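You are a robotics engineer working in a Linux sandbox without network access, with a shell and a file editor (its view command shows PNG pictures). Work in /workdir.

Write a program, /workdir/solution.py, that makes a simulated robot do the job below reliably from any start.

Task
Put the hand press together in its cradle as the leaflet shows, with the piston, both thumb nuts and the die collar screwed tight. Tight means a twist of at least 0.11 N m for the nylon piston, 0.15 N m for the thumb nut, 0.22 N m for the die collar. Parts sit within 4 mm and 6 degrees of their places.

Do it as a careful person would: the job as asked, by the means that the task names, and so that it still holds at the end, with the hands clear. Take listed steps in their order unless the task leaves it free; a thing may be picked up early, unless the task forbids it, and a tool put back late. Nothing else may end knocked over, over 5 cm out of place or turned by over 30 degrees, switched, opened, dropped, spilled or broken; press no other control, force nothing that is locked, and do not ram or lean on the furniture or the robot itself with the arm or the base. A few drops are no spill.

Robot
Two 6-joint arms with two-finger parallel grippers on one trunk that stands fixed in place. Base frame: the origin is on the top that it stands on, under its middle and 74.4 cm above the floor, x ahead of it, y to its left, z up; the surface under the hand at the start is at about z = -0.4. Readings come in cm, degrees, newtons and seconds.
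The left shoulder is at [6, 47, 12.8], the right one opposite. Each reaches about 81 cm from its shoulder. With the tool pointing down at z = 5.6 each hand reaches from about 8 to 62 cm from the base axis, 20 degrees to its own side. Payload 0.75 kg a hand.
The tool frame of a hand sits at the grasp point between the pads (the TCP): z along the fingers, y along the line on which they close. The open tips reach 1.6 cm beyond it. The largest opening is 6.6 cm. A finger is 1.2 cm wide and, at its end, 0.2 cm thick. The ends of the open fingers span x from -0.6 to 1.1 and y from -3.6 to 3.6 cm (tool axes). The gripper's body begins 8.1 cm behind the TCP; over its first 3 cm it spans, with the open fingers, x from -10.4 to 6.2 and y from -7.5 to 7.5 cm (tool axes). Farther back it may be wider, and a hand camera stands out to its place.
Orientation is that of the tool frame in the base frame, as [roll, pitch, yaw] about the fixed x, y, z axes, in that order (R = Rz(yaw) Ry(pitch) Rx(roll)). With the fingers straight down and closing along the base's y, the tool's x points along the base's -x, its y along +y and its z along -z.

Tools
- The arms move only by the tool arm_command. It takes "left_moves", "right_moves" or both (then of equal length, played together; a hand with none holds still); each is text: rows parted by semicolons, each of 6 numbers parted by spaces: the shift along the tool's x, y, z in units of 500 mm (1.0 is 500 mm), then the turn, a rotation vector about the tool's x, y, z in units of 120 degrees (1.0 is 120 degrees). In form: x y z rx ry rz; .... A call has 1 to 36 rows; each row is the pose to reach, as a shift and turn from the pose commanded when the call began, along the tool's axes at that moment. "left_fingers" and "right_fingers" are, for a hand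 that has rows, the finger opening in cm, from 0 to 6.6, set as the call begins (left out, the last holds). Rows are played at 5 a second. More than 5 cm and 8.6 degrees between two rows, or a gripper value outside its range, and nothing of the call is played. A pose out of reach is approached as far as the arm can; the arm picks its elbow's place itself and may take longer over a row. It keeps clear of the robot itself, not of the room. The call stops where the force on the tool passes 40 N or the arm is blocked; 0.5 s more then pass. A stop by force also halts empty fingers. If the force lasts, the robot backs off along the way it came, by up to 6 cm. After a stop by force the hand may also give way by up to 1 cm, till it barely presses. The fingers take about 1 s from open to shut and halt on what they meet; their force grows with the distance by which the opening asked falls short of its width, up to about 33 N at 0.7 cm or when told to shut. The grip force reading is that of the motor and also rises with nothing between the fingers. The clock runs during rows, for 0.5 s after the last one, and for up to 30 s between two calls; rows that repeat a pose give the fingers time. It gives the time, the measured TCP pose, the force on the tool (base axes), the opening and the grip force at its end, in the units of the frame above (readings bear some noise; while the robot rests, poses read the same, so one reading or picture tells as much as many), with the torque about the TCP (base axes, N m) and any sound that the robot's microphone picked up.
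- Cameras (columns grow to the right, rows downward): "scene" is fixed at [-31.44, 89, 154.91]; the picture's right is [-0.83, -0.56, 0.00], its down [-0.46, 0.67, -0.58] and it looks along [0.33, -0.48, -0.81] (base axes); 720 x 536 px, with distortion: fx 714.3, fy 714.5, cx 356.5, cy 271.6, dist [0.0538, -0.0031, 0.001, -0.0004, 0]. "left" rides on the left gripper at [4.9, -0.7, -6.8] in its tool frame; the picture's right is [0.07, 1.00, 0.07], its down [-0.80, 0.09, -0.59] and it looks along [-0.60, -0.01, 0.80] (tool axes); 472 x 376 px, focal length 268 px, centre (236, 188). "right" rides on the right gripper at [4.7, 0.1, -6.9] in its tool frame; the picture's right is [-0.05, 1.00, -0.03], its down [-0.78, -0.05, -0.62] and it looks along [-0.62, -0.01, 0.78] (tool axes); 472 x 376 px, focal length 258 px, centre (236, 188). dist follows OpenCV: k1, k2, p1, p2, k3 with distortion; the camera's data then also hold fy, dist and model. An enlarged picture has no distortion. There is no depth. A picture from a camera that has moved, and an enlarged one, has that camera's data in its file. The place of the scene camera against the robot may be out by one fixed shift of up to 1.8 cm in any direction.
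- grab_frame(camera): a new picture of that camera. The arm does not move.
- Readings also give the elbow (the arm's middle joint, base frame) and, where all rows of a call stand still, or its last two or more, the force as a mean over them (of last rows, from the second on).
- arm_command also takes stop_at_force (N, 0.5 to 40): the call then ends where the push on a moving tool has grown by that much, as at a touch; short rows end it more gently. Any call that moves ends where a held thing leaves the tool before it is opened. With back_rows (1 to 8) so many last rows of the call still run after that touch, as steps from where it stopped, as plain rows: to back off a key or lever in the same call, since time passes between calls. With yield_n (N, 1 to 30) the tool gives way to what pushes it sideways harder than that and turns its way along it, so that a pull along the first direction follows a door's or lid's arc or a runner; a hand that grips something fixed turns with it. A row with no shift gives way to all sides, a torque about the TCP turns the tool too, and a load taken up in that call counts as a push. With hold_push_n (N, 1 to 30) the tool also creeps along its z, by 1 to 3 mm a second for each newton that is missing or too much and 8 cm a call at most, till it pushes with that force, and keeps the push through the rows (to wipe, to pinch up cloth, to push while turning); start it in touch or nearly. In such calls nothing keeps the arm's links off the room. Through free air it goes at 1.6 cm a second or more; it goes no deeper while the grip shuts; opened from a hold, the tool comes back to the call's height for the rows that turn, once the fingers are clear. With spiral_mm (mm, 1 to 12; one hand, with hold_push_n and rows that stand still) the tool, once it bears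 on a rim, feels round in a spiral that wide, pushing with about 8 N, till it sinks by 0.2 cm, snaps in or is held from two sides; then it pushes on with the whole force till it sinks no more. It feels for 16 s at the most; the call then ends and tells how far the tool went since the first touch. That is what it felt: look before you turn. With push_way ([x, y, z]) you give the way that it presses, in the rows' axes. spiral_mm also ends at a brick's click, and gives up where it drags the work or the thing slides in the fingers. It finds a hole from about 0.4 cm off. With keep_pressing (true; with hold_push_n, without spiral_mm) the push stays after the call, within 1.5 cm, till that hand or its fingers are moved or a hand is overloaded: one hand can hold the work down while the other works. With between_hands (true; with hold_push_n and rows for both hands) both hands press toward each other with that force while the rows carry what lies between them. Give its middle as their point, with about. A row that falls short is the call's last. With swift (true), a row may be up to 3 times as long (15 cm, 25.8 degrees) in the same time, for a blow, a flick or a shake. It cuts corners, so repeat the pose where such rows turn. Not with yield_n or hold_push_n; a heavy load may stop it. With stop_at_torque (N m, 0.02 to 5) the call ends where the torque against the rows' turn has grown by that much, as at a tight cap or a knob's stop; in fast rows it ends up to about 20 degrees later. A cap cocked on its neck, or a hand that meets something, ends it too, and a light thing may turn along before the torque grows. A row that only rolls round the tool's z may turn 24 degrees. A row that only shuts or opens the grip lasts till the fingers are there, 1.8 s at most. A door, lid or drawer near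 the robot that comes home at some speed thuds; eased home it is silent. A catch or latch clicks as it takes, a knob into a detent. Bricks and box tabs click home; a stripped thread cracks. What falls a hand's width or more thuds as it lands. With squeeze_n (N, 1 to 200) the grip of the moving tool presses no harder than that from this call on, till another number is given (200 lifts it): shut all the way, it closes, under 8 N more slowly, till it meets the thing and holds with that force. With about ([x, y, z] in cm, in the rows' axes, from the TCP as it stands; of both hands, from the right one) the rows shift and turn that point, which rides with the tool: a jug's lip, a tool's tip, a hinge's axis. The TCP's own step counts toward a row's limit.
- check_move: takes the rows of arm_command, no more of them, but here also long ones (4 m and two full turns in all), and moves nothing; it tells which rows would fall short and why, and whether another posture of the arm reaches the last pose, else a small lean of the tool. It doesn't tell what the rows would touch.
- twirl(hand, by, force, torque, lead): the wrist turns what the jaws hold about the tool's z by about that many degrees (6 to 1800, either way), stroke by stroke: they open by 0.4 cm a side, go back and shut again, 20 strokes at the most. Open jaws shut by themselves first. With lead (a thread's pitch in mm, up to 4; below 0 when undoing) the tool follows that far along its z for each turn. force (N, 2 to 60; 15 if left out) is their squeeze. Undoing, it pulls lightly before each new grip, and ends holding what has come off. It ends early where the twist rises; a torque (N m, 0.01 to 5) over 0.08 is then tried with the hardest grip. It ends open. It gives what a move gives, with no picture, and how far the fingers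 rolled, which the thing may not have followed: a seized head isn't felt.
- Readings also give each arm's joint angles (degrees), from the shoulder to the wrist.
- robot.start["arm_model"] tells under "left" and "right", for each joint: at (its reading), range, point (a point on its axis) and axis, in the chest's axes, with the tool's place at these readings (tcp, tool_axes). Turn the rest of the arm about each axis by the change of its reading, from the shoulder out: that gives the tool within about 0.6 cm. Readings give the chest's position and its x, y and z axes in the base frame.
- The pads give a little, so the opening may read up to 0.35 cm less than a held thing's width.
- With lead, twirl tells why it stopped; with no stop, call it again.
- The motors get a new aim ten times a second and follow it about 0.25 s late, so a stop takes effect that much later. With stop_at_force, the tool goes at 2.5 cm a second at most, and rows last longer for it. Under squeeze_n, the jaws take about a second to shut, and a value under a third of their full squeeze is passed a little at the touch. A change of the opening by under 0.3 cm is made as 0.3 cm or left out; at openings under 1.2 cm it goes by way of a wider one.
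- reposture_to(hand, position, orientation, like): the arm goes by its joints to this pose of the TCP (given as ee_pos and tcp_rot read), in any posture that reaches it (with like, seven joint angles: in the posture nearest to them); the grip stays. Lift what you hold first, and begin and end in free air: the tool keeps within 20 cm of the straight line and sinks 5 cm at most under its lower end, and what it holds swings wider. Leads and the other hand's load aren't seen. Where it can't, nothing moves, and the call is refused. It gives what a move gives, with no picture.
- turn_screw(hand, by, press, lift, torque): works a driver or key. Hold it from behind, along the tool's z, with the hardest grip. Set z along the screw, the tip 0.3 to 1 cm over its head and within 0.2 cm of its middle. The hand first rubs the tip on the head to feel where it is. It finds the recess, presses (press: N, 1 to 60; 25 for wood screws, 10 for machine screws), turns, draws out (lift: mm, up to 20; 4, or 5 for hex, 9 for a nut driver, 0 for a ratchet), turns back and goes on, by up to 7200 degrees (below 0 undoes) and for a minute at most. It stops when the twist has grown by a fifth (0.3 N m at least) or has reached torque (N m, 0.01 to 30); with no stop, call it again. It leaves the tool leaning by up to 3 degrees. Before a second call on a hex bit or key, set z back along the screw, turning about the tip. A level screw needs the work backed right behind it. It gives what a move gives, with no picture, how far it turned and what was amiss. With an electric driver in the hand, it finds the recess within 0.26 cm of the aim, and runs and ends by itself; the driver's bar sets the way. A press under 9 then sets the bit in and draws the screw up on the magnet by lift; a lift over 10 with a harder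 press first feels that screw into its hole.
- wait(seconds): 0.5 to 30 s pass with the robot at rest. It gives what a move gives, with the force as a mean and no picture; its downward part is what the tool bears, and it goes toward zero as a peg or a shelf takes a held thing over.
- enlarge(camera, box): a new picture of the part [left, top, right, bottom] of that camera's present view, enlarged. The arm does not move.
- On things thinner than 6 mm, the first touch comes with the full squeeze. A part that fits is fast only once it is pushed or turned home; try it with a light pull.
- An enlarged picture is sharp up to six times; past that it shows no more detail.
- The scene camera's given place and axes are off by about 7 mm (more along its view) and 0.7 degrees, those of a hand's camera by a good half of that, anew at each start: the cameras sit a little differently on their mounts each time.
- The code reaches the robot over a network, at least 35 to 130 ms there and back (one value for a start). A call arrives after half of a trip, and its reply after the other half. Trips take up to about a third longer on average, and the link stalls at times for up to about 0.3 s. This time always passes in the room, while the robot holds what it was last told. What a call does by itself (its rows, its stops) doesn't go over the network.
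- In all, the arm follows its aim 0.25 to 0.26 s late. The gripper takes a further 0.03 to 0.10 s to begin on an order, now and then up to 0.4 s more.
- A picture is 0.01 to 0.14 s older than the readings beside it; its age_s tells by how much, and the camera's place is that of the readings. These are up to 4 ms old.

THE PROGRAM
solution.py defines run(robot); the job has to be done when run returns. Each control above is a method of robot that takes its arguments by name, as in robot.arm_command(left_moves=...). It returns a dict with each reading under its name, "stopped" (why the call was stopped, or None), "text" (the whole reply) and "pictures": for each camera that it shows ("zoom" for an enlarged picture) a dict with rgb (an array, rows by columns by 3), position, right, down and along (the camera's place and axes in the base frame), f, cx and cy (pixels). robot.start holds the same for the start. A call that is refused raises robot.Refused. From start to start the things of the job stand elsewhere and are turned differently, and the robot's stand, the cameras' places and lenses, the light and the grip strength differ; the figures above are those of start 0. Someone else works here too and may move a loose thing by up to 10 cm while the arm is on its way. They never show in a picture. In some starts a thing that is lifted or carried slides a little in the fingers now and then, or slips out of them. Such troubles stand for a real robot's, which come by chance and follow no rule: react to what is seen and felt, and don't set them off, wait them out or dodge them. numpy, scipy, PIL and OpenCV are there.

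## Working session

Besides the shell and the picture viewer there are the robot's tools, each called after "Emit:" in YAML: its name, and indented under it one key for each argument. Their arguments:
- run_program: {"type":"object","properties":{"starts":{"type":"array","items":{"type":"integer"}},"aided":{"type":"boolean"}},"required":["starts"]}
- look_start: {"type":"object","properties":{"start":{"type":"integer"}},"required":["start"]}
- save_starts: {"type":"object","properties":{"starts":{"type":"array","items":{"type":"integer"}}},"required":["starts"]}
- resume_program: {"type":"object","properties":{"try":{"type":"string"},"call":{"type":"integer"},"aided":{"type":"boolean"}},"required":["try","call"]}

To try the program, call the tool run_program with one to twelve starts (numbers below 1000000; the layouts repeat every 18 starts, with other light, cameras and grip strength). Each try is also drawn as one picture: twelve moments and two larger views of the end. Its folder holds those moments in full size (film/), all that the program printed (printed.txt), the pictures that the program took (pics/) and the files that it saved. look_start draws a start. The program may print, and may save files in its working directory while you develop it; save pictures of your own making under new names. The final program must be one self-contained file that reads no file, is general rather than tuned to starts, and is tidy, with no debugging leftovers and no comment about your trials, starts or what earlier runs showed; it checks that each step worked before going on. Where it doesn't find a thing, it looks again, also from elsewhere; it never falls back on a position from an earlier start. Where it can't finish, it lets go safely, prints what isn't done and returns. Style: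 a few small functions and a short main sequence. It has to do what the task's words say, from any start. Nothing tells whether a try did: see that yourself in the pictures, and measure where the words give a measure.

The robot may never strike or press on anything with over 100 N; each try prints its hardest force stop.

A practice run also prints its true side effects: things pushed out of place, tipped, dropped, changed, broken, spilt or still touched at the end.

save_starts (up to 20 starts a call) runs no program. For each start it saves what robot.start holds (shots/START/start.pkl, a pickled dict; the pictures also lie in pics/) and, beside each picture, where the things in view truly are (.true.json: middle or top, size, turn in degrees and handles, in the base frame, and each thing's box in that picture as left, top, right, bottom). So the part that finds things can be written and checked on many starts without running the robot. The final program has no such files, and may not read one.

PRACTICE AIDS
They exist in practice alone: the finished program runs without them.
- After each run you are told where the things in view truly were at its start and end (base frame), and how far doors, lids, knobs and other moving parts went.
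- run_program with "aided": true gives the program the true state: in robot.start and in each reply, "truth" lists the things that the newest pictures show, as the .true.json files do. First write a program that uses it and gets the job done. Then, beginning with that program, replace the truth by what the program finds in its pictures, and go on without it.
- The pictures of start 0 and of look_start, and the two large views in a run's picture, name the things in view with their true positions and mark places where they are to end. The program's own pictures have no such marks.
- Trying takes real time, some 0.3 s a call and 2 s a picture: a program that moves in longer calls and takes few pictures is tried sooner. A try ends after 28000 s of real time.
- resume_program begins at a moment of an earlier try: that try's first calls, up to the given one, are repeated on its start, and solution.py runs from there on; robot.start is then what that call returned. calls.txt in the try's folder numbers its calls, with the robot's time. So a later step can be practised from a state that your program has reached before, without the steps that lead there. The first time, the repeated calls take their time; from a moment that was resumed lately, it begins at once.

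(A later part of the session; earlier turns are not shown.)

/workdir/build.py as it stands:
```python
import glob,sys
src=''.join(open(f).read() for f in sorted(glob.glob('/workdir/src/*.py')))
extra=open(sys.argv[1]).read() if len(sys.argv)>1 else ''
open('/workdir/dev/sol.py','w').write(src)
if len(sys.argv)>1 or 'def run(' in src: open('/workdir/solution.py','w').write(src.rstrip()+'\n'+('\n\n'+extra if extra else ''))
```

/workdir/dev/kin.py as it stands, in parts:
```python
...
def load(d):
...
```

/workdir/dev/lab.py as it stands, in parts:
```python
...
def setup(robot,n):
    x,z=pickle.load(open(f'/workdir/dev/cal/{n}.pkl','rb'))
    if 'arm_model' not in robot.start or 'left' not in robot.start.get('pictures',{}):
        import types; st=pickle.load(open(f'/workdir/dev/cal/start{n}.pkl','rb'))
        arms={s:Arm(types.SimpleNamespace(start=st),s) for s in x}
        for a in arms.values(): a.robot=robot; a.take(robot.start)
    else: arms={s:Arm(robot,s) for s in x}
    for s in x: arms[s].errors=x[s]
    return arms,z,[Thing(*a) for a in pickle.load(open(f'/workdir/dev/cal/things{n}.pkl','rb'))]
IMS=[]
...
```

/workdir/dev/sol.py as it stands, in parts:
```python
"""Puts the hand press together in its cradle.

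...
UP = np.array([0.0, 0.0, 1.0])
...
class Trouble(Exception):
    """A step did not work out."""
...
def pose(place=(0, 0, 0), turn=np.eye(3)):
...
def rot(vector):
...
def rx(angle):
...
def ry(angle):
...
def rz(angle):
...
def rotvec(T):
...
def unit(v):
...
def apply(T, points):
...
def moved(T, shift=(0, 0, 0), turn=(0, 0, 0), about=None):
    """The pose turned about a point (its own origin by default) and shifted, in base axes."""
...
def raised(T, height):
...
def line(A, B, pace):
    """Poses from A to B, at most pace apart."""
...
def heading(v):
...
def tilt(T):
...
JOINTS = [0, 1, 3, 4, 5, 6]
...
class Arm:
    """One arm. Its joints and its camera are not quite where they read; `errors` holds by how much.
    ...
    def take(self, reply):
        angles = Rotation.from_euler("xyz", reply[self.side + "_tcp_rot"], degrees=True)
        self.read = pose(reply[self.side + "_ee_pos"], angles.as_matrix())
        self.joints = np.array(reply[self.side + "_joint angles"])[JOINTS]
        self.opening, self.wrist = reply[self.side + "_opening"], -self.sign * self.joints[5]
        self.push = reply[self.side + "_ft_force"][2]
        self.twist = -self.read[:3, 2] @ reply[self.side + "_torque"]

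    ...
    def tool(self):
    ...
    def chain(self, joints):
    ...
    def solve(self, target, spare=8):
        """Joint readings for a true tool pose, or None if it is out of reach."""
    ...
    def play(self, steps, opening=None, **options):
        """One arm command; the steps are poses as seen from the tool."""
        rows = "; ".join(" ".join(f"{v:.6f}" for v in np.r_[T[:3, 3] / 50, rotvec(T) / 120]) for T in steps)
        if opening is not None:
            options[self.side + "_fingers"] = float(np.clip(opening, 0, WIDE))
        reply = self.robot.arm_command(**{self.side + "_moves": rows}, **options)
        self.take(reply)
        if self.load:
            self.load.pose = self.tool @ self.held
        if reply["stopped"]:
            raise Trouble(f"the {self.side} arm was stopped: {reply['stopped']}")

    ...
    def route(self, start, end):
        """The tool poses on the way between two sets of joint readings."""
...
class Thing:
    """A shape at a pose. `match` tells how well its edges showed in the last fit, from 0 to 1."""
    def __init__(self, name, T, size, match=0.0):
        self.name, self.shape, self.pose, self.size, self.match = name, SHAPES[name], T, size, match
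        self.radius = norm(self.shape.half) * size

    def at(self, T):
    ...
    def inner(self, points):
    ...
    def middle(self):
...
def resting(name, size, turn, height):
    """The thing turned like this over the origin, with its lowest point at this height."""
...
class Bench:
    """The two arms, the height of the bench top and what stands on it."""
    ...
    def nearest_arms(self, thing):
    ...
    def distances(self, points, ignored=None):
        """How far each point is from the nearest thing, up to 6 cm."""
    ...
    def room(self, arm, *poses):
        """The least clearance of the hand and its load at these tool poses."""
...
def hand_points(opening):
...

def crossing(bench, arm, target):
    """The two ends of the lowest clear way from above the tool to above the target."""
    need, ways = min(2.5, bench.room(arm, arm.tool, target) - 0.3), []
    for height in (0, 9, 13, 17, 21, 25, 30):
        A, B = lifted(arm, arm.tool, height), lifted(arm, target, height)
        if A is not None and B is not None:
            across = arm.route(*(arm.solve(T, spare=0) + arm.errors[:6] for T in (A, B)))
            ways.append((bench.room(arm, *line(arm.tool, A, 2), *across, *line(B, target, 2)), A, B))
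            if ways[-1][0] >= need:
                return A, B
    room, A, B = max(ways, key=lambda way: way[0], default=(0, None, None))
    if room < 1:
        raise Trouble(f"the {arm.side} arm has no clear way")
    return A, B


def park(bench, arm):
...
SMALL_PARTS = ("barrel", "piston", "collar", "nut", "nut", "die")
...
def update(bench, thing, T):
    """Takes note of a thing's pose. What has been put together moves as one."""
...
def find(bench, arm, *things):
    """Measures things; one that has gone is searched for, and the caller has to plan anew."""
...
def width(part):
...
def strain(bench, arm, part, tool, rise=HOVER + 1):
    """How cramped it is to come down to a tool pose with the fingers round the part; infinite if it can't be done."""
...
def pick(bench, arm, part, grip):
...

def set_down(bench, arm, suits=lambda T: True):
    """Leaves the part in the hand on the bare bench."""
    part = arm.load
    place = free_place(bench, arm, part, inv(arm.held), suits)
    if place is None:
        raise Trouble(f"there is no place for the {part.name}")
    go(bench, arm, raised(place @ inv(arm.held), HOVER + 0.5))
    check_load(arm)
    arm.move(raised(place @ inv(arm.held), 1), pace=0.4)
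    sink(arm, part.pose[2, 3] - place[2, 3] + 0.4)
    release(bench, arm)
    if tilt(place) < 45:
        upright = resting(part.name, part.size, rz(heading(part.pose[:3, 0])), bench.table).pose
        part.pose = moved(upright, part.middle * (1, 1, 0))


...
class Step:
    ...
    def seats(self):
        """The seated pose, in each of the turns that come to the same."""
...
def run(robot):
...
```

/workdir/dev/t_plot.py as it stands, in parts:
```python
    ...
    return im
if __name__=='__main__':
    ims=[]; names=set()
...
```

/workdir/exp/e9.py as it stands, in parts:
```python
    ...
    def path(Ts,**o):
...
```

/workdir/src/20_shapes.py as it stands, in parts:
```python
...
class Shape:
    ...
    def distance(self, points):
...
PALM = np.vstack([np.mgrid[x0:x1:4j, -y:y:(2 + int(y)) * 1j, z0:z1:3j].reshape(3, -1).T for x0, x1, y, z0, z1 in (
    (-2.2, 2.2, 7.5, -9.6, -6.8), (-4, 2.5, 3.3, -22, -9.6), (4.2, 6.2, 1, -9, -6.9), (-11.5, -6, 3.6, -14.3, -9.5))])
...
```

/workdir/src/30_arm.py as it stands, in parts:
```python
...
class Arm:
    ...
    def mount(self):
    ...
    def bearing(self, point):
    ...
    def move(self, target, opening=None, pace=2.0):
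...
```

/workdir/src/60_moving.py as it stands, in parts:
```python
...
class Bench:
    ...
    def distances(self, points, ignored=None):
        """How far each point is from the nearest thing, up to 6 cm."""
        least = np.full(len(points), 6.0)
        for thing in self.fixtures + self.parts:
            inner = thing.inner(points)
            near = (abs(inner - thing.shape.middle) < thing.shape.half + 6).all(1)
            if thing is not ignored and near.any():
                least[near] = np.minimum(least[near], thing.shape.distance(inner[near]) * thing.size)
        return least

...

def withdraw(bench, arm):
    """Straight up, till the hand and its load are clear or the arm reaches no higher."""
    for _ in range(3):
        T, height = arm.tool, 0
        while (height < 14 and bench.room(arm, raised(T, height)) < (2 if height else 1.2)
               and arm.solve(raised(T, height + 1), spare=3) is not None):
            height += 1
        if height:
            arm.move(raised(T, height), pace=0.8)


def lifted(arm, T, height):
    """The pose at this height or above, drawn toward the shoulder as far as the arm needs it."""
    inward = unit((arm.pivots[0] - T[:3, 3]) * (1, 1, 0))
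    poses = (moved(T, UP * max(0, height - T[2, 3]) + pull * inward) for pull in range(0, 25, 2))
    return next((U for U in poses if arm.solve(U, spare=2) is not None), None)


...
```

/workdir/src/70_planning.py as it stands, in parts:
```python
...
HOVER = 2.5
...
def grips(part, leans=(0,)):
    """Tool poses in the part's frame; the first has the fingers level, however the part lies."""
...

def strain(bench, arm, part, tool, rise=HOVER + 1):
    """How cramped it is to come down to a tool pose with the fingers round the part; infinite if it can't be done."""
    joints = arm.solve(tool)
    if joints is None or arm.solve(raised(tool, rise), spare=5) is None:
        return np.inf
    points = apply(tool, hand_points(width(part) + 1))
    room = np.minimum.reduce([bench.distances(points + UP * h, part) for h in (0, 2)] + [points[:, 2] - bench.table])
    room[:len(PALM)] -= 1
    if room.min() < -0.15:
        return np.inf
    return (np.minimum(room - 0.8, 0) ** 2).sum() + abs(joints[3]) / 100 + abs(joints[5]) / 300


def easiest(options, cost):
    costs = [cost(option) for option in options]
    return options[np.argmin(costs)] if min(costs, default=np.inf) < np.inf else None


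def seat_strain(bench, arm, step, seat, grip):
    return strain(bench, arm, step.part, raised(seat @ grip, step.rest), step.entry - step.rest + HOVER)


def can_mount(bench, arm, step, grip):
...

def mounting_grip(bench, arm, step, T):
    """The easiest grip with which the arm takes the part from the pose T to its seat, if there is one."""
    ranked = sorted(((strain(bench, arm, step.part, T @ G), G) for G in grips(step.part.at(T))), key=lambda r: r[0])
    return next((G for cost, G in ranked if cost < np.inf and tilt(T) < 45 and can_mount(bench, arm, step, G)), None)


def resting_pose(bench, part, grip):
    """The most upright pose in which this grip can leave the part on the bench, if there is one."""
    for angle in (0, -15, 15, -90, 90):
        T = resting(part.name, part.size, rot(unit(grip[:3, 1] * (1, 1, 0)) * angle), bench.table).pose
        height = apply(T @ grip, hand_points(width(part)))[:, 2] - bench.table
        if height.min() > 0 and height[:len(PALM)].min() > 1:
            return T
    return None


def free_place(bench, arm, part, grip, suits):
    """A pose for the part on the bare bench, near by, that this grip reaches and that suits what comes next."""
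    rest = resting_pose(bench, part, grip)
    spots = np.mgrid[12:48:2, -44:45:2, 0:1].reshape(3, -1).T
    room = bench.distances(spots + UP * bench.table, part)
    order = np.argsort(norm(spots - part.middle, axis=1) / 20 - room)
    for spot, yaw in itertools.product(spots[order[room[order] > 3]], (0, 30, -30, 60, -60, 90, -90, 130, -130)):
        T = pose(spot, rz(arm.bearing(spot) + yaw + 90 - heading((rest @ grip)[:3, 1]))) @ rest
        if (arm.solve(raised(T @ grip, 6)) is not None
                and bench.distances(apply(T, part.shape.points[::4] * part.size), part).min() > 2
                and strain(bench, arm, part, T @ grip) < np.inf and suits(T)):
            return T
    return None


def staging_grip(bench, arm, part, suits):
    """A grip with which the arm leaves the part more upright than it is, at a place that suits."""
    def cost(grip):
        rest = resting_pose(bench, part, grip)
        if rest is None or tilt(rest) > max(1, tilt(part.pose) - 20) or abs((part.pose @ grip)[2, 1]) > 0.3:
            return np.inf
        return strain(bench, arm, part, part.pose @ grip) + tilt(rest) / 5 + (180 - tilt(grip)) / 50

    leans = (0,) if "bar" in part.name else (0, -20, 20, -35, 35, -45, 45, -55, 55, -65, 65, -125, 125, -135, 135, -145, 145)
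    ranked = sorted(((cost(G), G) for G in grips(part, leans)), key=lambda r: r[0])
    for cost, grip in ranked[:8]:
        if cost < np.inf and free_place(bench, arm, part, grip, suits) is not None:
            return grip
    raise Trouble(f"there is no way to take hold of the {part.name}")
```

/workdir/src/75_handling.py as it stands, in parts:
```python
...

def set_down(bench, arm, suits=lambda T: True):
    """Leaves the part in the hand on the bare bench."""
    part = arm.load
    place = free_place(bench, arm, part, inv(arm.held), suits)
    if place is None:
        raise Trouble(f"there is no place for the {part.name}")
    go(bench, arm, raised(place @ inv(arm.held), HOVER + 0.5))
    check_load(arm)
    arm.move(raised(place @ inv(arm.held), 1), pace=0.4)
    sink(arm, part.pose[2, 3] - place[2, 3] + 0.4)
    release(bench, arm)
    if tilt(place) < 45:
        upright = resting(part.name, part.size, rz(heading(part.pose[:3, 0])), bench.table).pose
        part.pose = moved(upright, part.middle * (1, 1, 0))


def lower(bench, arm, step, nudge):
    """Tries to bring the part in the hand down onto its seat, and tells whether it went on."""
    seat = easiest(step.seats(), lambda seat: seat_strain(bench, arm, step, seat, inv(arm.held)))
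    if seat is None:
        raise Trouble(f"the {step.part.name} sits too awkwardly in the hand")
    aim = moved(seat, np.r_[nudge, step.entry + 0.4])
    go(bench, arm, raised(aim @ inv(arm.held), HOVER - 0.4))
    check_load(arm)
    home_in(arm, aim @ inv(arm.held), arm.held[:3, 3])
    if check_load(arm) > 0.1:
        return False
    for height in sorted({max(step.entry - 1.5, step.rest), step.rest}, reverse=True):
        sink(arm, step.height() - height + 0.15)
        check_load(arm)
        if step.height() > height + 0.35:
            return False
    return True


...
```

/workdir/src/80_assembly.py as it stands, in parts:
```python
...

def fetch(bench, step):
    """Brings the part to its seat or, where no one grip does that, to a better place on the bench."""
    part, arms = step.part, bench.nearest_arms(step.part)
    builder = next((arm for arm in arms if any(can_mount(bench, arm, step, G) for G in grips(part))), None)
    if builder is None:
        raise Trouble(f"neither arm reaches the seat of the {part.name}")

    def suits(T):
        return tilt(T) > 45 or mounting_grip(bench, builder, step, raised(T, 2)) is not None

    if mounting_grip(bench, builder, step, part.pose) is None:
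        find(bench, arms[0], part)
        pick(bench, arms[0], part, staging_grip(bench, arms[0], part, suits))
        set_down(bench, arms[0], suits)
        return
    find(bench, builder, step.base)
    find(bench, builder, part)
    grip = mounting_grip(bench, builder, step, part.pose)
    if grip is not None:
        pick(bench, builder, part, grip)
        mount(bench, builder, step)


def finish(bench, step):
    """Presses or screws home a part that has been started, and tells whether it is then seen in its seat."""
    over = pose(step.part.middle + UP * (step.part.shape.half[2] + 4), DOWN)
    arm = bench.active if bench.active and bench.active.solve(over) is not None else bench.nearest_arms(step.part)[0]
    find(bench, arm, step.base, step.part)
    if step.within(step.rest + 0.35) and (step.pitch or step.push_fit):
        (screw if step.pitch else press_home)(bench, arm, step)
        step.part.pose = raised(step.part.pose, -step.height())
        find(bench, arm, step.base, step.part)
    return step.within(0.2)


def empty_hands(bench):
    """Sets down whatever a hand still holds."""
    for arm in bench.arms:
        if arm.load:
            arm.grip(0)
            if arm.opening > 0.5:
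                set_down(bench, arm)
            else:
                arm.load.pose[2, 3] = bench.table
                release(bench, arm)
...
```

```bash
cd /workdir && sed -i 's/        self.radius = norm(self.shape.half) \* size/        self.radius, self.misses = norm(self.shape.half) * size, 0/' src/50_fitting.py && python3 build.py && wc -l src/* && cat > dev/fake.py <<'E'
"""kinematic fake: tests the planner only"""
import sys,pickle,time,types; sys.path.insert(0,'/workdir/dev')
import sol; from sol import *
np.set_printoptions(precision=1,suppress=True,linewidth=200)
class Refused(Exception): pass
class Fake:
    Refused=Refused
    def __init__(s):
        s.start=pickle.load(open('/workdir/dev/cal/start108.pkl','rb')); s.t=0; s.calls=0
        s.k={a:Arm(s,a) for a in('left','right')}; s.open={'left':6.6,'right':6.6}
    def reply(s):
        r=dict(stopped=None,t=s.t)
        for a,k in s.k.items():
            T=k.chain(k.joints)[0]; q=np.zeros(7); q[JOINTS]=k.joints
            r.update({a+'_ee_pos':T[:3,3],a+'_tcp_rot':Rotation.from_matrix(T[:3,:3]).as_euler('xyz',degrees=True),a+'_joint angles':q,a+'_opening':s.open[a],a+'_ft_force':[0,0,0],a+'_torque':np.zeros(3)})
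        return r
    def arm_command(s,**o):
        a='left' if 'left_moves' in o else 'right'; k=s.k[a]; T0=k.chain(k.joints)[0]; prev=np.eye(4); rows=o[a+'_moves'].split(';'); s.calls+=1
        assert len(rows)<=36,len(rows)
        if a+'_fingers' in o: s.open[a]=o[a+'_fingers'] or s.width
        for row in rows:
            v=np.array(row.split(),float); S=pose(v[:3]*50,rot(v[3:]*120)); D=inv(prev)@S; prev=S; w=rotvec(D)
            assert norm(D[:3,3])<5 and norm(w)<(24 if norm(w[:2])<.01 else 8.6),(D[:3,3],w)
            target=T0@S; q=k.joints.copy()
            for _ in range(30):
                T,axes,piv=k.chain(q); miss=np.r_[target[:3,3]-T[:3,3],.3*rotvec(target@inv(T))]
                if norm(miss)<.002: break
                J=np.r_[np.radians(np.cross(axes,T[:3,3]-piv)).T,.3*axes.T]; st=np.linalg.solve(J.T@J+1e-4*np.eye(6),J.T@miss); q=np.clip(q+st*min(1,10/abs(st).max()),*k.limits.T)
            if norm(miss)>.1: print('      SHORT',a,target[:3,3],miss,q)
            k.joints=q; s.t+=.2
        s.t+=.6
        return s.reply()
def world(n):
    th=[Thing(*a) for a in pickle.load(open(f'/workdir/dev/cal/things{n}.pkl','rb'))]; x,z=pickle.load(open(f'/workdir/dev/cal/{n}.pkl','rb'))
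    if n==116: th[-2].pose=moved(resting('die',th[0].size,rz(0)@ry(36),z).pose,[44.8,-14.1,0])
    return th,x,z
def play(n,change=None,verbose=False):
    th,x,z=world(n); rb=Fake(); log=[]
    if change: change(th,z)
    def survey(b):
        for a in b.arms: a.errors=x[a.side]; a.take(rb.reply()); park(b,a)
        b.table=z; b.parts=[t for t in th if t.name not in('board','leaflet')]; b.press=b.parts[:1]
        dark,pale=b.parts[1].pose,b.parts[2].pose; along=dark[:3,0]+pale[:3,0]*np.sign(dark[:3,0]@pale[:3,0])
        b.fixtures=[Thing("robot",pose(UP*z),1),Thing("rack",pose(np.r_[(dark+pale)[:2,3]/2,z],rz(heading(along))),1)]+[t for t in th if t.name in('board','leaflet')]
    def measured(b,t,views):
        if len(views)<2: log.append(f'({len(views)} views of {t.name})')
        return Thing(t.name,t.pose,t.size,1. if views else 0)
    def pick_(b,arm,part,G):
        rb.width=width(part); log.append('%s:%s'%(arm.side[0].upper(),part.name[:4])+('/%.0f'%(180-tilt(G)) if tilt(G)<179 else '')+(' s%.1f'%c if (c:=strain(b,arm,part,part.pose@G))>3 else '')); O['pick'](b,arm,part,G)
    def set_down_(b,arm,*a):
        p=arm.load; O['set_down'](b,arm,*a); log.append('>(%.0f,%.0f)'%tuple(p.middle[:2])+('t%.0f'%tilt(p.pose) if tilt(p.pose)>5 else ''))
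    def crossing_(b,arm,target):
        A,B=O['crossing'](b,arm,target); r=b.room(arm,*line(arm.tool,A,1),*arm.route(*(arm.solve(T,0)+arm.errors[:6] for T in(A,B))),*line(B,target,1))
        if r<.9: log.append('[room %.1f %s->%s]'%(r,arm.tool[:3,3],target[:3,3]))
        return A,B
    sol.survey=survey; sol.measured=measured; sol.check_load=lambda arm:0; sol.tighten=lambda a,n:True; Arm.view_of=lambda a,t:None; sol.pick=pick_; sol.set_down=set_down_; sol.crossing=crossing_
    sol.print=lambda *a:log.append('\n    !! '+' '.join(map(str,a))) if 'together' not in a[0] else log.append('OK')
    t=time.time(); sol.run(rb); print(f'L{n%18} t{rb.t:.0f} c{rb.calls} cpu{time.time()-t:.0f}',' '.join(log),flush=True)
O={k:getattr(sol,k) for k in('pick','set_down','crossing')}
if __name__=='__main__':
    for n in map(int,sys.argv[1:]): play(108+n)
E
cd dev; OMP_NUM_THREADS=1 python3 fake.py 0 4 10
```

```text
  101 src/10_geometry.py
  117 src/20_shapes.py
  195 src/30_arm.py
   93 src/40_calibration.py
   87 src/50_fitting.py
  102 src/55_search.py
   94 src/60_moving.py
  110 src/65_looking.py
   99 src/70_planning.py
  162 src/75_handling.py
  115 src/80_assembly.py
 1275 total
L0 t1094 c532 cpu9 L:pale R:pist/55 s4.1 >(16,-30) R:pist R:barr L:dark R:nut R:nut R:die R:coll OK
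L4 t233 c125 cpu4 L:pale >(12,4) R:pale s4.6 
    !! piston: there is no way to take hold of the piston 
    !! piston: there is no way to take hold of the piston 
    !! piston: there is no way to take hold of the piston 
    !! piston: there is no way to take hold of the piston 
    !! piston: there is no way to take hold of the piston 
    !! piston: there is no way to take hold of the piston 
    !! piston: there is no way to take hold of the piston 
    !! piston: there is no way to take hold of the piston 
    !! piston: there is no way to take hold of the piston 
    !! piston: there is no way to take hold of the piston 
    !! piston: there is no way to take hold of the piston 
    !! piston: there is no way to take hold of the piston 
    !! Stopped, as the piston could not be fitted. Not fitted: dark bar, barrel, piston, collar, nut, nut, die.
L10 t187 c101 cpu3 L:pale 
    !! piston: there is no way to take hold of the piston 
    !! piston: there is no way to take hold of the piston 
    !! piston: there is no way to take hold of the piston 
    !! piston: there is no way to take hold of the piston 
    !! piston: there is no way to take hold of the piston 
    !! piston: there is no way to take hold of the piston 
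    !! piston: there is no way to take hold of the piston 
    !! piston: there is no way to take hold of the piston 
    !! piston: there is no way to take hold of the piston 
    !! piston: there is no way to take hold of the piston 
    !! piston: there is no way to take hold of the piston 
    !! piston: there is no way to take hold of the piston 
    !! Stopped, as the piston could not be fitted. Not fitted: dark bar, barrel, piston, collar, nut, nut, die.
```

```bash
cd /workdir && python3 - <<'E'
p='src/70_planning.py'; s=open(p).read()
a=s.index("def strain("); b=s.index("def easiest(")
s=s[:a]+'''def cramp(room):
    """A cost for the clearances of the hand's points; infinite where the hand would hit something."""
    room = room - (np.arange(len(room)) < len(PALM))
    return (np.minimum(room - 0.8, 0) ** 2).sum() if room.min() > -0.15 else np.inf


def strain(bench, arm, part, tool, rise=HOVER + 2):
    """How awkward it is to come down to a tool pose with the fingers round the part; infinite if it can't be done."""
    points = apply(tool, hand_points(width(part) + 1))
    joints = arm.solve(tool) if tool[2, 2] < -0.3 else None
    if joints is None or arm.solve(raised(tool, rise), spare=5) is None:
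        return np.inf
    room = np.minimum.reduce([bench.distances(points + UP * h, part) for h in (0, 2)] + [points[:, 2] - bench.table])
    return cramp(room) + abs(joints[3]) / 100 + abs(joints[5]) / 300


'''+s[b:]
a=s.index("def easiest("); b=s.index("def seat_strain(")
s=s[:a]+'''def ranked(options, cost):
    """The options that can be done, the easiest first."""
    costs = [cost(option) for option in options]
    return [options[k] for k in np.argsort(costs) if costs[k] < np.inf]


'''+s[b:]
a=s.index("def mounting_grip("); b=s.index("def free_place(")
s=s[:a]+'''def mounting_grip(bench, arm, step, T):
    """The easiest grip with which the arm takes the part from the pose T to its seat, if there is one."""
    options = ranked(grips(step.part.at(T)), lambda grip: strain(bench, arm, step.part, T @ grip))
    return next((grip for grip in options if can_mount(bench, arm, step, grip)), None)


def resting_pose(bench, part, grip):
    """How this grip best leaves the part on the bench: upright, else nearly so, else on its side. With a cost."""
    poses = [resting(part.name, part.size, rot(unit(grip[:3, 1] * (1, 1, 0)) * angle), bench.table).pose
             for angle in (0, -14, 14, -90, 90)]
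    hand = hand_points(width(part))
    return min(((T, tilt(T) / 4 + cramp(apply(T @ grip, hand)[:, 2] - bench.table)) for T in poses), key=lambda r: r[1])


def staging_grips(bench, arm, part, T):
    """The grips with which the arm can take the part from the pose T and set it down again, the best first."""
    def cost(grip):
        taking = strain(bench, arm, part, T @ grip) if abs((T @ grip)[2, 1]) < 0.3 else np.inf
        return taking + (taking < np.inf and resting_pose(bench, part, grip)[1]) - tilt(grip) / 50

    leans = [0] + [side * lean for lean in (20, 35, 45, 55, 65, 90, 125, 135, 145) for side in (1, -1)]
    return ranked(grips(part.at(T), [0] if "bar" in part.name else leans), cost)


'''+s[b:]
s=s.replace("    rest = resting_pose(bench, part, grip)\n    spots","    rest, _ = resting_pose(bench, part, grip)\n    spots")
s=s[:s.index("def staging_grip(")]
open(p,'w').write(s)
p='src/80_assembly.py'; s=open(p).read()
a=s.index("def fetch("); b=s.index("def finish(")
s=s[:a]+'''def stage(bench, arm, builder, step):
    """Sets the part where the builder can take it or, failing that, where it can be stood up."""
    part = step.part

    def suits(T):
        if tilt(T) < 45:
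            return mounting_grip(bench, builder, step, raised(T, 1)) is not None
        return any(tilt(resting_pose(bench, part, G)[0]) < 1 for G in staging_grips(bench, arm, part, T)[:1])

    find(bench, arm, part)
    for grip in staging_grips(bench, arm, part, part.pose)[:6]:
        if free_place(bench, arm, part, grip, suits) is not None:
            pick(bench, arm, part, grip)
            set_down(bench, arm, suits)
            return
    raise Trouble(f"there is no way to take hold of the {part.name}")


def fetch(bench, step):
    """Brings the part to its seat or, where no one grip does that, to a better place on the bench."""
    part, arms = step.part, bench.nearest_arms(step.part)
    builder = next((arm for arm in arms if any(can_mount(bench, arm, step, G) for G in grips(part))), None)
    if builder is None:
        raise Trouble(f"neither arm reaches the seat of the {part.name}")
    if mounting_grip(bench, builder, step, part.pose) is None:
        stage(bench, arms[0], builder, step)
        return
    find(bench, builder, step.base)
    find(bench, builder, part)
    grip = mounting_grip(bench, builder, step, part.pose)
    if grip is not None:
        pick(bench, builder, part, grip)
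        mount(bench, builder, step)


'''+s[b:]
open(p,'w').write(s)
E
python3 build.py; cd dev; export OMP_NUM_THREADS=1; (python3 fake.py 0 1 2 3 4 5 6 7 8 | uniq > /tmp/a.txt &  python3 fake.py 9 10 11 12 13 14 15 16 17 | uniq > /tmp/b.txt; wait); cat /tmp/a.txt /tmp/b.txt
```

```text
Traceback (most recent call last):
  File "/workdir/dev/fake.py", line 61, in <module>
    for n in map(int,sys.argv[1:]): play(108+n)
                                    ~~~~^^^^^^^
  File "/workdir/dev/fake.py", line 58, in play
    t=time.time(); sol.run(rb); print(f'L{n%18} t{rb.t:.0f} c{rb.calls} cpu{time.time()-t:.0f}',' '.join(log),flush=True)
                   ~~~~~~~^^^^
  File "/workdir/dev/sol.py", line 1276, in run
    install(bench, step, troubles)
    ~~~~~~~^^^^^^^^^^^^^^^^^^^^^^^
  File "/workdir/dev/sol.py", line 1262, in install
    fetch(bench, step)
    ~~~~~^^^^^^^^^^^^^
  File "/workdir/dev/sol.py", line 1230, in fetch
    mount(bench, builder, step)
    ~~~~~^^^^^^^^^^^^^^^^^^^^^^
  File "/workdir/dev/sol.py", line 1099, in mount
    if lower(bench, arm, step, nudge):
       ~~~~~^^^^^^^^^^^^^^^^^^^^^^^^^
  File "/workdir/dev/sol.py", line 1074, in lower
    seat = easiest(step.seats(), lambda seat: seat_strain(bench, arm, step, seat, inv(arm.held)))
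           ^^^^^^^
NameError: name 'easiest' is not defined
Traceback (most recent call last):
  File "/workdir/dev/fake.py", line 61, in <module>
    for n in map(int,sys.argv[1:]): play(108+n)
                                    ~~~~^^^^^^^
  File "/workdir/dev/fake.py", line 58, in play
    t=time.time(); sol.run(rb); print(f'L{n%18} t{rb.t:.0f} c{rb.calls} cpu{time.time()-t:.0f}',' '.join(log),flush=True)
                   ~~~~~~~^^^^
  File "/workdir/dev/sol.py", line 1276, in run
    install(bench, step, troubles)
    ~~~~~~~^^^^^^^^^^^^^^^^^^^^^^^
  File "/workdir/dev/sol.py", line 1262, in install
    fetch(bench, step)
    ~~~~~^^^^^^^^^^^^^
  File "/workdir/dev/sol.py", line 1230, in fetch
    mount(bench, builder, step)
    ~~~~~^^^^^^^^^^^^^^^^^^^^^^
  File "/workdir/dev/sol.py", line 1099, in mount
    if lower(bench, arm, step, nudge):
       ~~~~~^^^^^^^^^^^^^^^^^^^^^^^^^
  File "/workdir/dev/sol.py", line 1074, in lower
    seat = easiest(step.seats(), lambda seat: seat_strain(bench, arm, step, seat, inv(arm.held)))
           ^^^^^^^
NameError: name 'easiest' is not defined
```

```bash
cd /workdir && python3 - <<'E'
p='src/75_handling.py'; s=open(p).read()
s=s.replace("""    seat = easiest(step.seats(), lambda seat: seat_strain(bench, arm, step, seat, inv(arm.held)))
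    if seat is None:""","""    seats = ranked(step.seats(), lambda seat: seat_strain(bench, arm, step, seat, inv(arm.held)))
    if not seats:""").replace("aim = moved(seat, np.r_","aim = moved(seats[0], np.r_")
open(p,'w').write(s)
E
cat > dev/fakeall.sh <<'E'
cd /workdir; python3 build.py; cd dev; export OMP_NUM_THREADS=1; (python3 fake.py 0 1 2 3 4 5 6 7 8 2>&1| uniq > /tmp/a.txt &  python3 fake.py 9 10 11 12 13 14 15 16 17 2>&1| uniq > /tmp/b.txt; wait); cat /tmp/a.txt /tmp/b.txt | cut -c1-600
E
bash dev/fakeall.sh
```

```text
L0 t1094 c532 cpu10 L:pale R:pist/55 s4.1 >(16,-30) R:pist R:barr L:dark R:nut R:nut R:die R:coll OK
L1 t1158 c540 cpu16 L:pale R:pist/90 >(44,-42)t90 R:pist/55 >(44,-42) R:pist R:barr >(38,-0) L:barr L:dark R:nut >(12,-10) L:nut R:nut R:die 
    !! Stopped, as the die could not be fitted. Not fitted: collar, die.
L2 t580 c269 cpu7 L:pale >(40,12) L:pale s4.5 >(40,12) L:pale s4.5 >(40,12) L:pale s4.5 >(40,12) L:pale s4.5 >(40,12) L:pale s4.5 >(40,12) L:pale s4.5 >(40,12) L:pale s4.5 >(40,12) L:pale s4.5 >(40,12) L:pale s4.5 >(40,12) L:pale s4.5 >(40,12) L:pale s4.5 >(40,12) 
    !! Stopped, as the pale bar could not be fitted. Not fitted: dark bar, pale bar, barrel, piston, collar, nut, nut, die.
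L3 t1025 c486 cpu9 L:pale R:pist/65 >(18,-30) R:pist R:barr L:dark >(20,4) R:dark s4.3 R:nut R:nut R:die 
    !! Stopped, as the die could not be fitted. Not fitted: collar, die.
L4 t1176 c574 cpu15 L:pale >(12,4) R:pale s4.6 R:pist/125 >(30,-44)t90 R:pist/65 >(30,-44) R:pist R:barr L:dark >(12,4) R:dark s4.6 R:nut R:nut R:die R:coll OK
L5 t1153 c526 cpu25 L:pale R:pist/65 >(40,-0) L:pist R:barr >(14,-10) L:barr L:dark R:nut R:nut >(14,-10) L:nut R:die >(40,-0) L:die 
    !! Stopped, as the die could not be fitted. Not fitted: collar, die.
L6 t206 c77 cpu4 L:pale >(14,-4) 
    !! pale bar: the right arm has no clear way 
    !! Stopped, as the pale bar could not be fitted. Not fitted: dark bar, pale bar, barrel, piston, collar, nut, nut, die.
L7 t174 c79 cpu3 L:pale 
    !! piston: there is no way to take hold of the piston 
    !! Stopped, as the piston could not be fitted. Not fitted: dark bar, barrel, piston, collar, nut, nut, die.
L8 t1121 c514 cpu25 L:pale R:pist/65 >(14,-10) L:pist R:barr >(38,-0) L:barr L:dark R:nut >(14,-10) L:nut R:nut R:die/35 >(38,-2) L:die 
    !! Stopped, as the die could not be fitted. Not fitted: collar, die.
L9 t214 c125 cpu31 L:pale 
    !! piston: there is no way to take hold of the piston 
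    !! Stopped, as the piston could not be fitted. Not fitted: dark bar, barrel, piston, collar, nut, nut, die.
L10 t1469 c691 cpu58 L:pale R:pist/90 >(46,-38)t90 R:pist/55 >(16,-10) L:pist R:barr >(18,-10) L:barr L:dark R:nut >(18,-10) L:nut R:nut/20 >(42,-0) L:nut R:die/20 >(42,-0) L:die R:coll/35 >(42,-0) L:coll s3.1 OK
L11 t1028 c489 cpu9 L:pale R:pist/55 >(18,-30) R:pist R:barr L:dark R:nut R:nut R:die 
    !! Stopped, as the die could not be fitted. Not fitted: collar, die.
L12 t1127 c524 cpu20 L:pale R:pist/125 >(20,-30)t90 R:pist/55 s4.2 >(20,-30) R:pist R:barr >(18,-8) L:barr L:dark R:nut >(16,-10) L:nut R:nut R:die 
    !! Stopped, as the die could not be fitted. Not fitted: collar, die.
L13 t1227 c566 cpu27 L:pale R:pist/45 s5.1 >(14,-10) L:pist R:barr >(14,-10) L:barr L:dark R:nut >(14,-10) L:nut R:nut R:die >(14,-10) L:die R:coll/35 >(14,-10) L:coll OK
L14 t1049 c512 cpu12 (1 views of cradle) L:pale R:pist/55 >(42,-26) R:pist R:barr L:dark >(36,-10) R:dark s4.8 R:nut R:nut R:die 
    !! Stopped, as the die could not be fitted. Not fitted: collar, die.
L15 t1078 c507 cpu12 L:pale R:pist/90 >(14,-30)t90 R:pist/55 >(14,-30) R:pist R:barr L:dark R:nut R:nut R:die 
    !! Stopped, as the die could not be fitted. Not fitted: collar, die.
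L16 t1243 c571 cpu24 L:pale R:pist/65 >(12,-10) L:pist R:barr >(40,-0) L:barr L:dark R:nut R:nut >(12,-10) L:nut R:die >(16,-4) L:die R:coll/20 s3.4 >(12,-10) L:coll OK
L17 t1133 c514 cpu24 L:pale R:pist/45 >(18,16) L:pist R:barr >(34,-4) L:barr L:dark R:nut >(34,-4) L:nut R:nut R:die >(34,-4) L:die 
    !! Stopped, as the die could not be fitted. Not fitted: collar, die.
```

```bash
cd /workdir/dev && cat > t_x.py <<'E'
from fake import *
for n in (7,9):
    th,x,z=world(108+n); rb=Fake(); b=Bench(rb)
    for a in b.arms: a.errors=x[a.side]
    b.table=z; b.parts=[t for t in th if t.name not in('board','leaflet')]; b.fixtures=[Thing("robot",pose(UP*z),1)]+[t for t in th if t.name in('board','leaflet')]
    p=b.parts[4]; R=b.arms[0]; print(p.middle,p.pose[:3,2]*10,[(t.name,t.middle-p.middle) for t in b.parts if norm(t.middle-p.middle)<15], b.fixtures[-1].inner(p.middle))
    for G in staging_grips(b,R,p,p.pose): print('  lean %.0f'%(180-tilt(G)),'strain %.1f'%strain(b,R,p,p.pose@G),'rest %.0f %.1f'%(tilt(resting_pose(b,p,G)[0]),resting_pose(b,p,G)[1]))
    for G in grips(p,(55,90,-90,125)):
        T=p.pose@G
        if abs(T[2,1])<.3 and T[2,2]<0:
            P=apply(T,hand_points(width(p)+1)); d=b.distances(P,p); print('   ',R.solve(T),'%.2f %.2f'%(d[:len(PALM)].min(),d[len(PALM):].min()))
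E
python3 t_x.py
```

```text
[ 46.7 -28.9   2.5] [-2.7 -9.6 -1. ] [('barrel', array([-6.5,  9.7,  1.6])), ('piston', array([0., 0., 0.])), ('collar', array([  1.8, -13.4,  -0.6])), ('nut', array([ 2.1, -6. , -0.7])), ('nut', array([-0.7, -9.6, -0.6]))] [-2.9  8.2  2.2]
    [  4.5  19.8 116.1  58.8  46.2  65.7] 1.28 -0.39
    [ 19.1  21.7 100.5   5.5  55.9 120.7] 5.55 -0.34
    [ 19.8  22.3  99.4   5.3  56.4 -58.4] 5.45 -0.40
    [ 30.6  37.4  78.1 -19.8  88.1 140.2] 2.70 -0.35
[ 29.7 -39.4   1.3] [ 9.4  3.1 -1. ] [('barrel', array([9. , 7.2, 1.8])), ('piston', array([0., 0., 0.])), ('nut', array([ 7.1,  1.5, -0.7]))] [9.8 0.5 2.4]
  lean 90 strain 0.6 rest 14 3.8
    [ 16.8  25.7 107.4   2.   88.2  -1.1] -0.22 0.52
    [ 16.6   2.6 131.2   2.2  52.6  -1.3] 3.77 0.48
    None 2.69 0.46
    None 5.05 0.37
```

```bash
cd /workdir && cat > src/70_planning.py <<'E'
# ---------------------------------------------------------------- choosing grips and places

# The width between the fingers, the place of the grip on the part, and how far beyond the TCP it lies.
GRIPS = {"pale bar": (2.2, (8.7, 0, 0.62), 1.1), "dark bar": (2.2, (8.7, 0, 0.62), 1.1),
         "piston": (2.18, (0, 0, 5), 0.6), "barrel": (2.9, (0, 0, 4.8), 0.3), "nut": (2.14, (0, 0, 0.95), 1.1),
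         "die": (2.84, (0, 0, 0.7), 1.2), "collar": (3.84, (0, 0, 0.85), 1.0)}
PAD_X = 0.33
HOVER = 2.5


def width(part):
    return GRIPS[part.name][0] * part.size


def grips(part, leans=(0,), shifts=(0,)):
    """Tool poses in the part's frame. Some of them have the fingers level, however the part lies."""
    _, place, depth = GRIPS[part.name]
    spins = (0, 180) if place[0] else heading(part.pose[2]) + np.arange(0, 360, 30)
    return [pose(turn=rz(spin)) @ pose((place + UP * shift) * part.size, ry(lean) @ rx(180)) @ pose((-PAD_X, 0, -depth))
            for lean in leans for spin in spins for shift in shifts]


def ranked(options, cost):
    """The options that can be done, the easiest first."""
    costs = [cost(option) for option in options]
    return [options[k] for k in np.argsort(costs) if costs[k] < np.inf]


def cramp(tool, room):
    """A cost for the clearances of the hand's points; infinite where it would hit something or lie too flat."""
    room = room - (np.arange(len(room)) < len(PALM))
    if room.min() < -0.15 or tool[2, 2] > -0.35:
        return np.inf
    return (np.minimum(room - 0.8, 0) ** 2).sum() + 2 * (1 + tool[2, 2])


def strain(bench, arm, part, tool, rise=HOVER + 2):
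    """How awkward it is to come down to a tool pose with the fingers round the part."""
    joints = arm.solve(tool) if tool[2, 2] < 0 else None
    if joints is None or arm.solve(raised(tool, rise), spare=5) is None:
        return np.inf
    points = apply(tool, hand_points(width(part) + 1))
    room = np.minimum.reduce([bench.distances(points + UP * h, part) for h in (0, 2)] + [points[:, 2] - bench.table])
    return cramp(tool, room) + abs(joints[3]) / 100 + abs(joints[5]) / 300


def seat_strain(bench, arm, step, seat, grip, spare=0):
    return strain(bench, arm, step.part, raised(seat @ grip, step.rest), step.entry - step.rest + HOVER + spare)


def can_mount(bench, arm, step, grip, spare=0):
    return any(seat_strain(bench, arm, step, seat, grip, spare) < np.inf for seat in step.seats())


def mounting_grip(bench, arm, step, T):
    """The easiest grip with which the arm takes the part from the pose T to its seat, if there is one."""
    options = ranked(grips(step.part.at(T)), lambda grip: strain(bench, arm, step.part, T @ grip))
    return next((grip for grip in options if can_mount(bench, arm, step, grip)), None)


def resting_poses(bench, part, grip):
    """How this grip can leave the part on the bench: upright, nearly so or on its side. Pairs of cost and pose."""
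    poses = [resting(part.name, part.size, rot(unit(grip[:3, 1] * (1, 1, 0)) * angle), bench.table).pose
             for angle in (0, -14, 14, -90, 90)]
    hand = hand_points(width(part))
    options = [(tilt(T) / 4 + cramp(T @ grip, apply(T @ grip, hand)[:, 2] - bench.table), T) for T in poses]
    return ranked(options, lambda option: option[0])


def staging_grips(bench, arm, part, T):
    """The grips with which the arm can take the part from the pose T and set it down again, the best first."""
    def cost(grip):
        taking = strain(bench, arm, part, T @ grip) if abs((T @ grip)[2, 1]) < 0.3 else np.inf
        rests = resting_poses(bench, part, grip) if taking < np.inf else []
        return taking + rests[0][0] if rests else np.inf

    leans = [0] + [side * lean for lean in (20, 35, 45, 55, 65, 90, 125, 135, 145) for side in (1, -1)]
    shifts = (0, -1.2, -2.4) if part.name == "piston" else (0,)
    return ranked(grips(part.at(T), leans if part.name in SMALL_PARTS else [0], shifts), cost)


def free_place(bench, arm, taker, part, grip, suits):
    """A pose for the part on the bare bench that the arm reaches with this grip and that suits the next taker."""
    spots = np.mgrid[12:48:3, -42:43:3, 0:1].reshape(3, -1).T
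    room = bench.distances(spots + UP * bench.table, part)
    for _, rest in resting_poses(bench, part, grip):
        stretch = sum(np.maximum(abs(norm(spots - a.pivots[0], axis=1) - 33) - 10, 0) ** 2
                      for a in (arm, taker if tilt(rest) < 45 else arm))
        order = np.argsort(norm(spots - part.middle, axis=1) / 20 + stretch / 40 - room)
        for spot, yaw in itertools.product(spots[order[room[order] > 3]][:40], (0, 30, -30, 60, -60, 90, -90, 130, -130)):
            T = pose(spot, rz(arm.bearing(spot) + yaw + 90 - heading((rest @ grip)[:3, 1]))) @ rest
            if (bench.distances(apply(T, part.shape.points[::4] * part.size), part).min() > 2.5
                    and strain(bench, arm, part, T @ grip, rise=8) < np.inf and suits(T)):
                return T
    return None


E
python3 - <<'E'
p='src/80_assembly.py'; s=open(p).read()
s=s.replace("""            return mounting_grip(bench, builder, step, raised(T, 1)) is not None
        return any(tilt(resting_pose(bench, part, G)[0]) < 1 for G in staging_grips(bench, arm, part, T)[:1])
""","""            return all(mounting_grip(bench, builder, step, raised(T, height)) is not None for height in (4, 0))
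        return any(tilt(resting_poses(bench, part, G)[0][1]) < 45 for G in staging_grips(bench, arm, part, T)[:1])
""").replace("free_place(bench, arm, part, grip, suits)","free_place(bench, arm, builder, part, grip, suits)").replace("set_down(bench, arm, suits)","set_down(bench, arm, builder, suits)").replace("                set_down(bench, arm)","                set_down(bench, arm, arm, lambda T: True)")
s=s.replace("""    builder = next((arm for arm in arms if any(can_mount(bench, arm, step, G) for G in grips(part))), None)
""","""    builder = next((arm for spare in (3, 0) for arm in arms for grip in grips(part)
                    if can_mount(bench, arm, step, grip, spare)), None)
""")
open(p,'w').write(s)
p='src/75_handling.py'; s=open(p).read()
s=s.replace("def set_down(bench, arm, suits=lambda T: True):","def set_down(bench, arm, taker, suits):").replace("free_place(bench, arm, part, inv","free_place(bench, arm, taker, part, inv")
open(p,'w').write(s)
p='dev/fake.py'; s=open(p).read()
s=s.replace("        return Thing(t.name,t.pose,t.size,1.","        if t.name=='die' and t.middle[2]>9: t.pose=raised(t.pose,-.1)\n        return Thing(t.name,t.pose,t.size,1.")
open(p,'w').write(s)
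E
bash dev/fakeall.sh
```

```text
L0 t1093 c531 cpu10 L:pale R:pist/45 >(15,-27) R:pist R:barr L:dark R:nut R:nut R:die R:coll OK
L1 t1317 c605 cpu17 L:pale R:pist/45 s3.4 >(12,-6) L:pist R:barr >(12,-3) L:barr L:dark R:nut >(12,-3) L:nut R:nut R:die/20 >(12,-3) L:die R:coll >(12,-3) L:coll OK
L2 t1137 c553 cpu10 L:pale >(15,-12) R:pale s4.5 R:pist/55 >(24,-42) R:pist R:barr L:dark >(15,-12) R:dark s4.4 R:nut R:nut R:die R:coll OK
L3 t234 c84 cpu4 L:pale [room 0.7 [23.9 36.6  5.3]->[9.5 6.3 5.6]] >(15,0) [room 0.9 [ 9.5  6.3 40.2]->[24. 44. 26.]] 
    !! pale bar: the right arm has no clear way 
    !! Stopped, as the pale bar could not be fitted. Not fitted: dark bar, pale bar, barrel, piston, collar, nut, nut, die.
L4 t1120 c553 cpu10 L:pale >(12,3) R:pale s4.6 R:pist/65 >(24,-39) R:pist R:barr L:dark >(12,3) R:dark s4.6 R:nut R:nut R:die R:coll OK
L5 t318 c130 cpu6 L:pale R:pist/65 [room 0.9 [ 45.4 -32.9   4.8]->[14.7 -0.3  7.4]] >(15,-0) [room 0.9 [14.7 -0.3 55. ]->[ 24. -44.  26.]] 
    !! piston: the left arm has no clear way 
    !! Stopped, as the piston could not be fitted. Not fitted: dark bar, barrel, piston, collar, nut, nut, die.
L6 t212 c77 cpu4 L:pale >(15,0) 
    !! pale bar: the right arm has no clear way 
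    !! Stopped, as the pale bar could not be fitted. Not fitted: dark bar, pale bar, barrel, piston, collar, nut, nut, die.
      SHORT right [29.3  3.1 17.1] [ 0.   0.1  0.  -0.1  0.  -0. ] [ 65.1  54.4  12.8  -0.1 113.8  47.5]
L7 t1118 c534 cpu10 L:pale R:pist/65 >(21,-30) R:pist R:barr L:dark R:nut R:nut R:die R:coll OK
L8 t1201 c550 cpu19 L:pale R:pist/55 >(12,-3) L:pist R:barr >(12,-3) L:barr L:dark R:nut/20 >(12,-3) L:nut R:nut R:die/35 >(15,-3) 
    !! die: the left arm has no clear way 
    !! Stopped, as the die could not be fitted. Not fitted: collar, die.
L9 t608 c256 cpu13 L:pale R:pist/90 >(45,-42)t90 R:pist/65 >(45,-42) R:pist R:barr >(12,-0) 
    !! barrel: the left arm has no clear way 
    !! Stopped, as the barrel could not be fitted. Not fitted: dark bar, barrel, collar, nut, nut, die.
L10 t296 c121 cpu6 L:pale R:pist/65 >(15,-0) 
    !! piston: the left arm has no clear way 
    !! Stopped, as the piston could not be fitted. Not fitted: dark bar, barrel, piston, collar, nut, nut, die.
L11 t1101 c516 cpu9 L:pale R:pist/55 >(18,-30) R:pist R:barr L:dark R:nut R:nut R:die R:coll OK
L12 t538 c239 cpu9 L:pale R:pist/125 >(18,-30)t90 R:pist/65 s3.4 >(18,-30) R:pist R:barr >(15,-0) 
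    !! barrel: the left arm has no clear way 
    !! Stopped, as the barrel could not be fitted. Not fitted: dark bar, barrel, collar, nut, nut, die.
L13 t516 c238 cpu10 L:pale R:pist/45 s5.6 >(12,-3) L:pist R:barr >(15,-0) 
    !! barrel: the left arm has no clear way 
    !! Stopped, as the barrel could not be fitted. Not fitted: dark bar, barrel, collar, nut, nut, die.
L14 t1149 c553 cpu10 L:pale >(12,-15) R:pale s4.4 R:pist/55 >(42,-27) R:pist R:barr L:dark >(12,-15) R:dark s4.4 R:nut R:nut R:die R:coll OK
L15 t1101 c508 cpu9 L:pale R:pist/45 >(15,-27) R:pist R:barr L:dark R:nut R:nut R:die R:coll OK
L16 t316 c125 cpu6 L:pale R:pist/65 [room 0.9 [ 20.5 -28.9   4.9]->[14.7 -0.3  6.8]] >(15,-0) [room 0.9 [14.7 -0.3 54.4]->[ 24. -44.  26.]] 
    !! piston: the left arm has no clear way 
    !! Stopped, as the piston could not be fitted. Not fitted: dark bar, barrel, piston, collar, nut, nut, die.
L17 t1295 c580 cpu16 L:pale R:pist/45 >(15,9) L:pist R:barr >(12,3) L:barr L:dark R:nut >(12,3) L:nut R:nut R:die/20 >(12,3) L:die R:coll/20 >(12,3) L:coll OK
```

```bash
cd /workdir && python3 - <<'E'
p='src/60_moving.py'; s=open(p).read()
s=s.replace("""        \"\"\"How far each point is from the nearest thing, up to 6 cm.\"\"\"""","""        \"\"\"How far each point is from the nearest thing, up to 6 cm. Tall things get a wider berth.\"\"\"""")
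s=s.replace("""                least[near] = np.minimum(least[near], thing.shape.distance(inner[near]) * thing.size)
""","""                berth = 1.5 if thing.shape.half[2] > 10 else 0
                least[near] = np.minimum(least[near], thing.shape.distance(inner[near]) * thing.size - berth)
""")
a=s.index("def withdraw("); b=s.index("def lifted(")
s=s[:a]+'''def withdraw(bench, arm):
    """Straight up, till the hand and its load are clear."""
    for _ in range(3):
        poses = [raised(arm.tool, height) for height in range(13)]
        if bench.room(arm, poses[0]) > 1.5:
            return
        room = [min(bench.room(arm, T), 2) if arm.solve(T, spare=3) is not None else -9 for T in poses]
        arm.move(poses[np.argmax(np.round(room, 1))], pace=0.8)


'''+s[b:]
open(p,'w').write(s)
E
bash dev/fakeall.sh
```

```text
L0 t1096 c533 cpu11 L:pale R:pist/45 >(15,-27) R:pist R:barr L:dark R:nut R:nut R:die R:coll OK
L1 t552 c249 cpu12 L:pale R:pist/90 >(45,-30)t90 R:pist/65 >(12,-9) L:pist R:barr >(15,3) 
    !! barrel: the left arm has no clear way 
    !! Stopped, as the barrel could not be fitted. Not fitted: dark bar, barrel, collar, nut, nut, die.
L2 t1161 c573 cpu12 L:pale >(15,-12) R:pale s4.5 R:pist/55 >(24,-42) R:pist R:barr L:dark >(15,-12) R:dark s4.4 R:nut R:nut R:die R:coll OK
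L3 t625 c275 cpu10 L:pale [room 0.7 [23.9 36.6  5.3]->[12.2  6.   5.6]] >(18,0) [room 0.9 [12.2  6.   5.2]->[24. 44. 26.]] R:pale s4.5 R:pist/65 >(21,-24) R:pist R:barr L:dark >(15,0) 
    !! dark bar: the right arm has no clear way 
    !! Stopped, as the dark bar could not be fitted. Not fitted: dark bar, collar, nut, nut, die.
L4 t211 c81 cpu4 L:pale >(15,-9) 
    !! pale bar: the right arm has no clear way 
    !! Stopped, as the pale bar could not be fitted. Not fitted: dark bar, pale bar, barrel, piston, collar, nut, nut, die.
L5 t521 c222 cpu10 L:pale R:pist/65 >(15,-6) L:pist R:barr >(15,-0) 
    !! barrel: the left arm has no clear way 
    !! Stopped, as the barrel could not be fitted. Not fitted: dark bar, barrel, collar, nut, nut, die.
L6 t207 c82 cpu4 L:pale >(15,-9) 
    !! pale bar: the right arm has no clear way 
    !! Stopped, as the pale bar could not be fitted. Not fitted: dark bar, pale bar, barrel, piston, collar, nut, nut, die.
      SHORT right [29.3  3.1 17.1] [ 0.   0.1  0.  -0.1  0.  -0. ] [ 65.1  54.4  12.8  -0.1 113.8  47.5]
L7 t1119 c535 cpu10 L:pale R:pist/65 >(18,-27) R:pist R:barr L:dark R:nut R:nut R:die R:coll OK
L8 t312 c121 cpu7 L:pale R:pist/55 >(12,-3) 
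    !! piston: the left arm has no clear way 
    !! Stopped, as the piston could not be fitted. Not fitted: dark bar, barrel, piston, collar, nut, nut, die.
L9 t773 c352 cpu16 L:pale R:pist/90 >(45,-42)t90 R:pist/65 >(45,-42) R:pist R:barr >(12,-6) L:barr L:dark R:nut [room 0.9 [ 17.3 -22.3   4.3]->[11.9 -2.7  4.1]] >(12,-3) [room 0.9 [11.9 -2.7  4.7]->[ 24. -44.  26.]] 
    !! nut: the left arm has no clear way 
    !! Stopped, as the nut could not be fitted. Not fitted: collar, nut, nut, die.
L10 t297 c122 cpu6 L:pale R:pist/65 >(15,-0) 
    !! piston: the left arm has no clear way 
    !! Stopped, as the piston could not be fitted. Not fitted: dark bar, barrel, piston, collar, nut, nut, die.
L11 t1105 c519 cpu11 L:pale R:pist/55 >(18,-27) R:pist R:barr L:dark R:nut R:nut R:die R:coll OK
L12 t547 c243 cpu11 L:pale R:pist/125 >(18,-27)t90 R:pist/65 s4.0 >(18,-27) R:pist R:barr >(15,-0) 
    !! barrel: the left arm has no clear way 
    !! Stopped, as the barrel could not be fitted. Not fitted: dark bar, barrel, collar, nut, nut, die.
L13 t528 c242 cpu11 L:pale R:pist/45 s5.6 >(18,-0) L:pist R:barr >(15,-0) 
    !! barrel: the left arm has no clear way 
    !! Stopped, as the barrel could not be fitted. Not fitted: dark bar, barrel, collar, nut, nut, die.
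L14 t1160 c561 cpu12 L:pale >(12,-18) R:pale s4.4 R:pist/55 >(42,-27) R:pist R:barr L:dark >(12,-18) R:dark s4.4 R:nut R:nut R:die R:coll OK
L15 t1117 c516 cpu10 L:pale R:pist/45 >(15,-27) R:pist R:barr L:dark R:nut R:nut R:die R:coll OK
L16 t312 c119 cpu7 L:pale R:pist/65 >(12,-3) 
    !! piston: the left arm has no clear way 
    !! Stopped, as the piston could not be fitted. Not fitted: dark bar, barrel, piston, collar, nut, nut, die.
L17 t333 c153 cpu11 L:pale R:pist/45 >(33,-9) R:pist >(12,3) 
    !! piston: the left arm has no clear way 
    !! Stopped, as the piston could not be fitted. Not fitted: dark bar, barrel, piston, collar, nut, nut, die.
```

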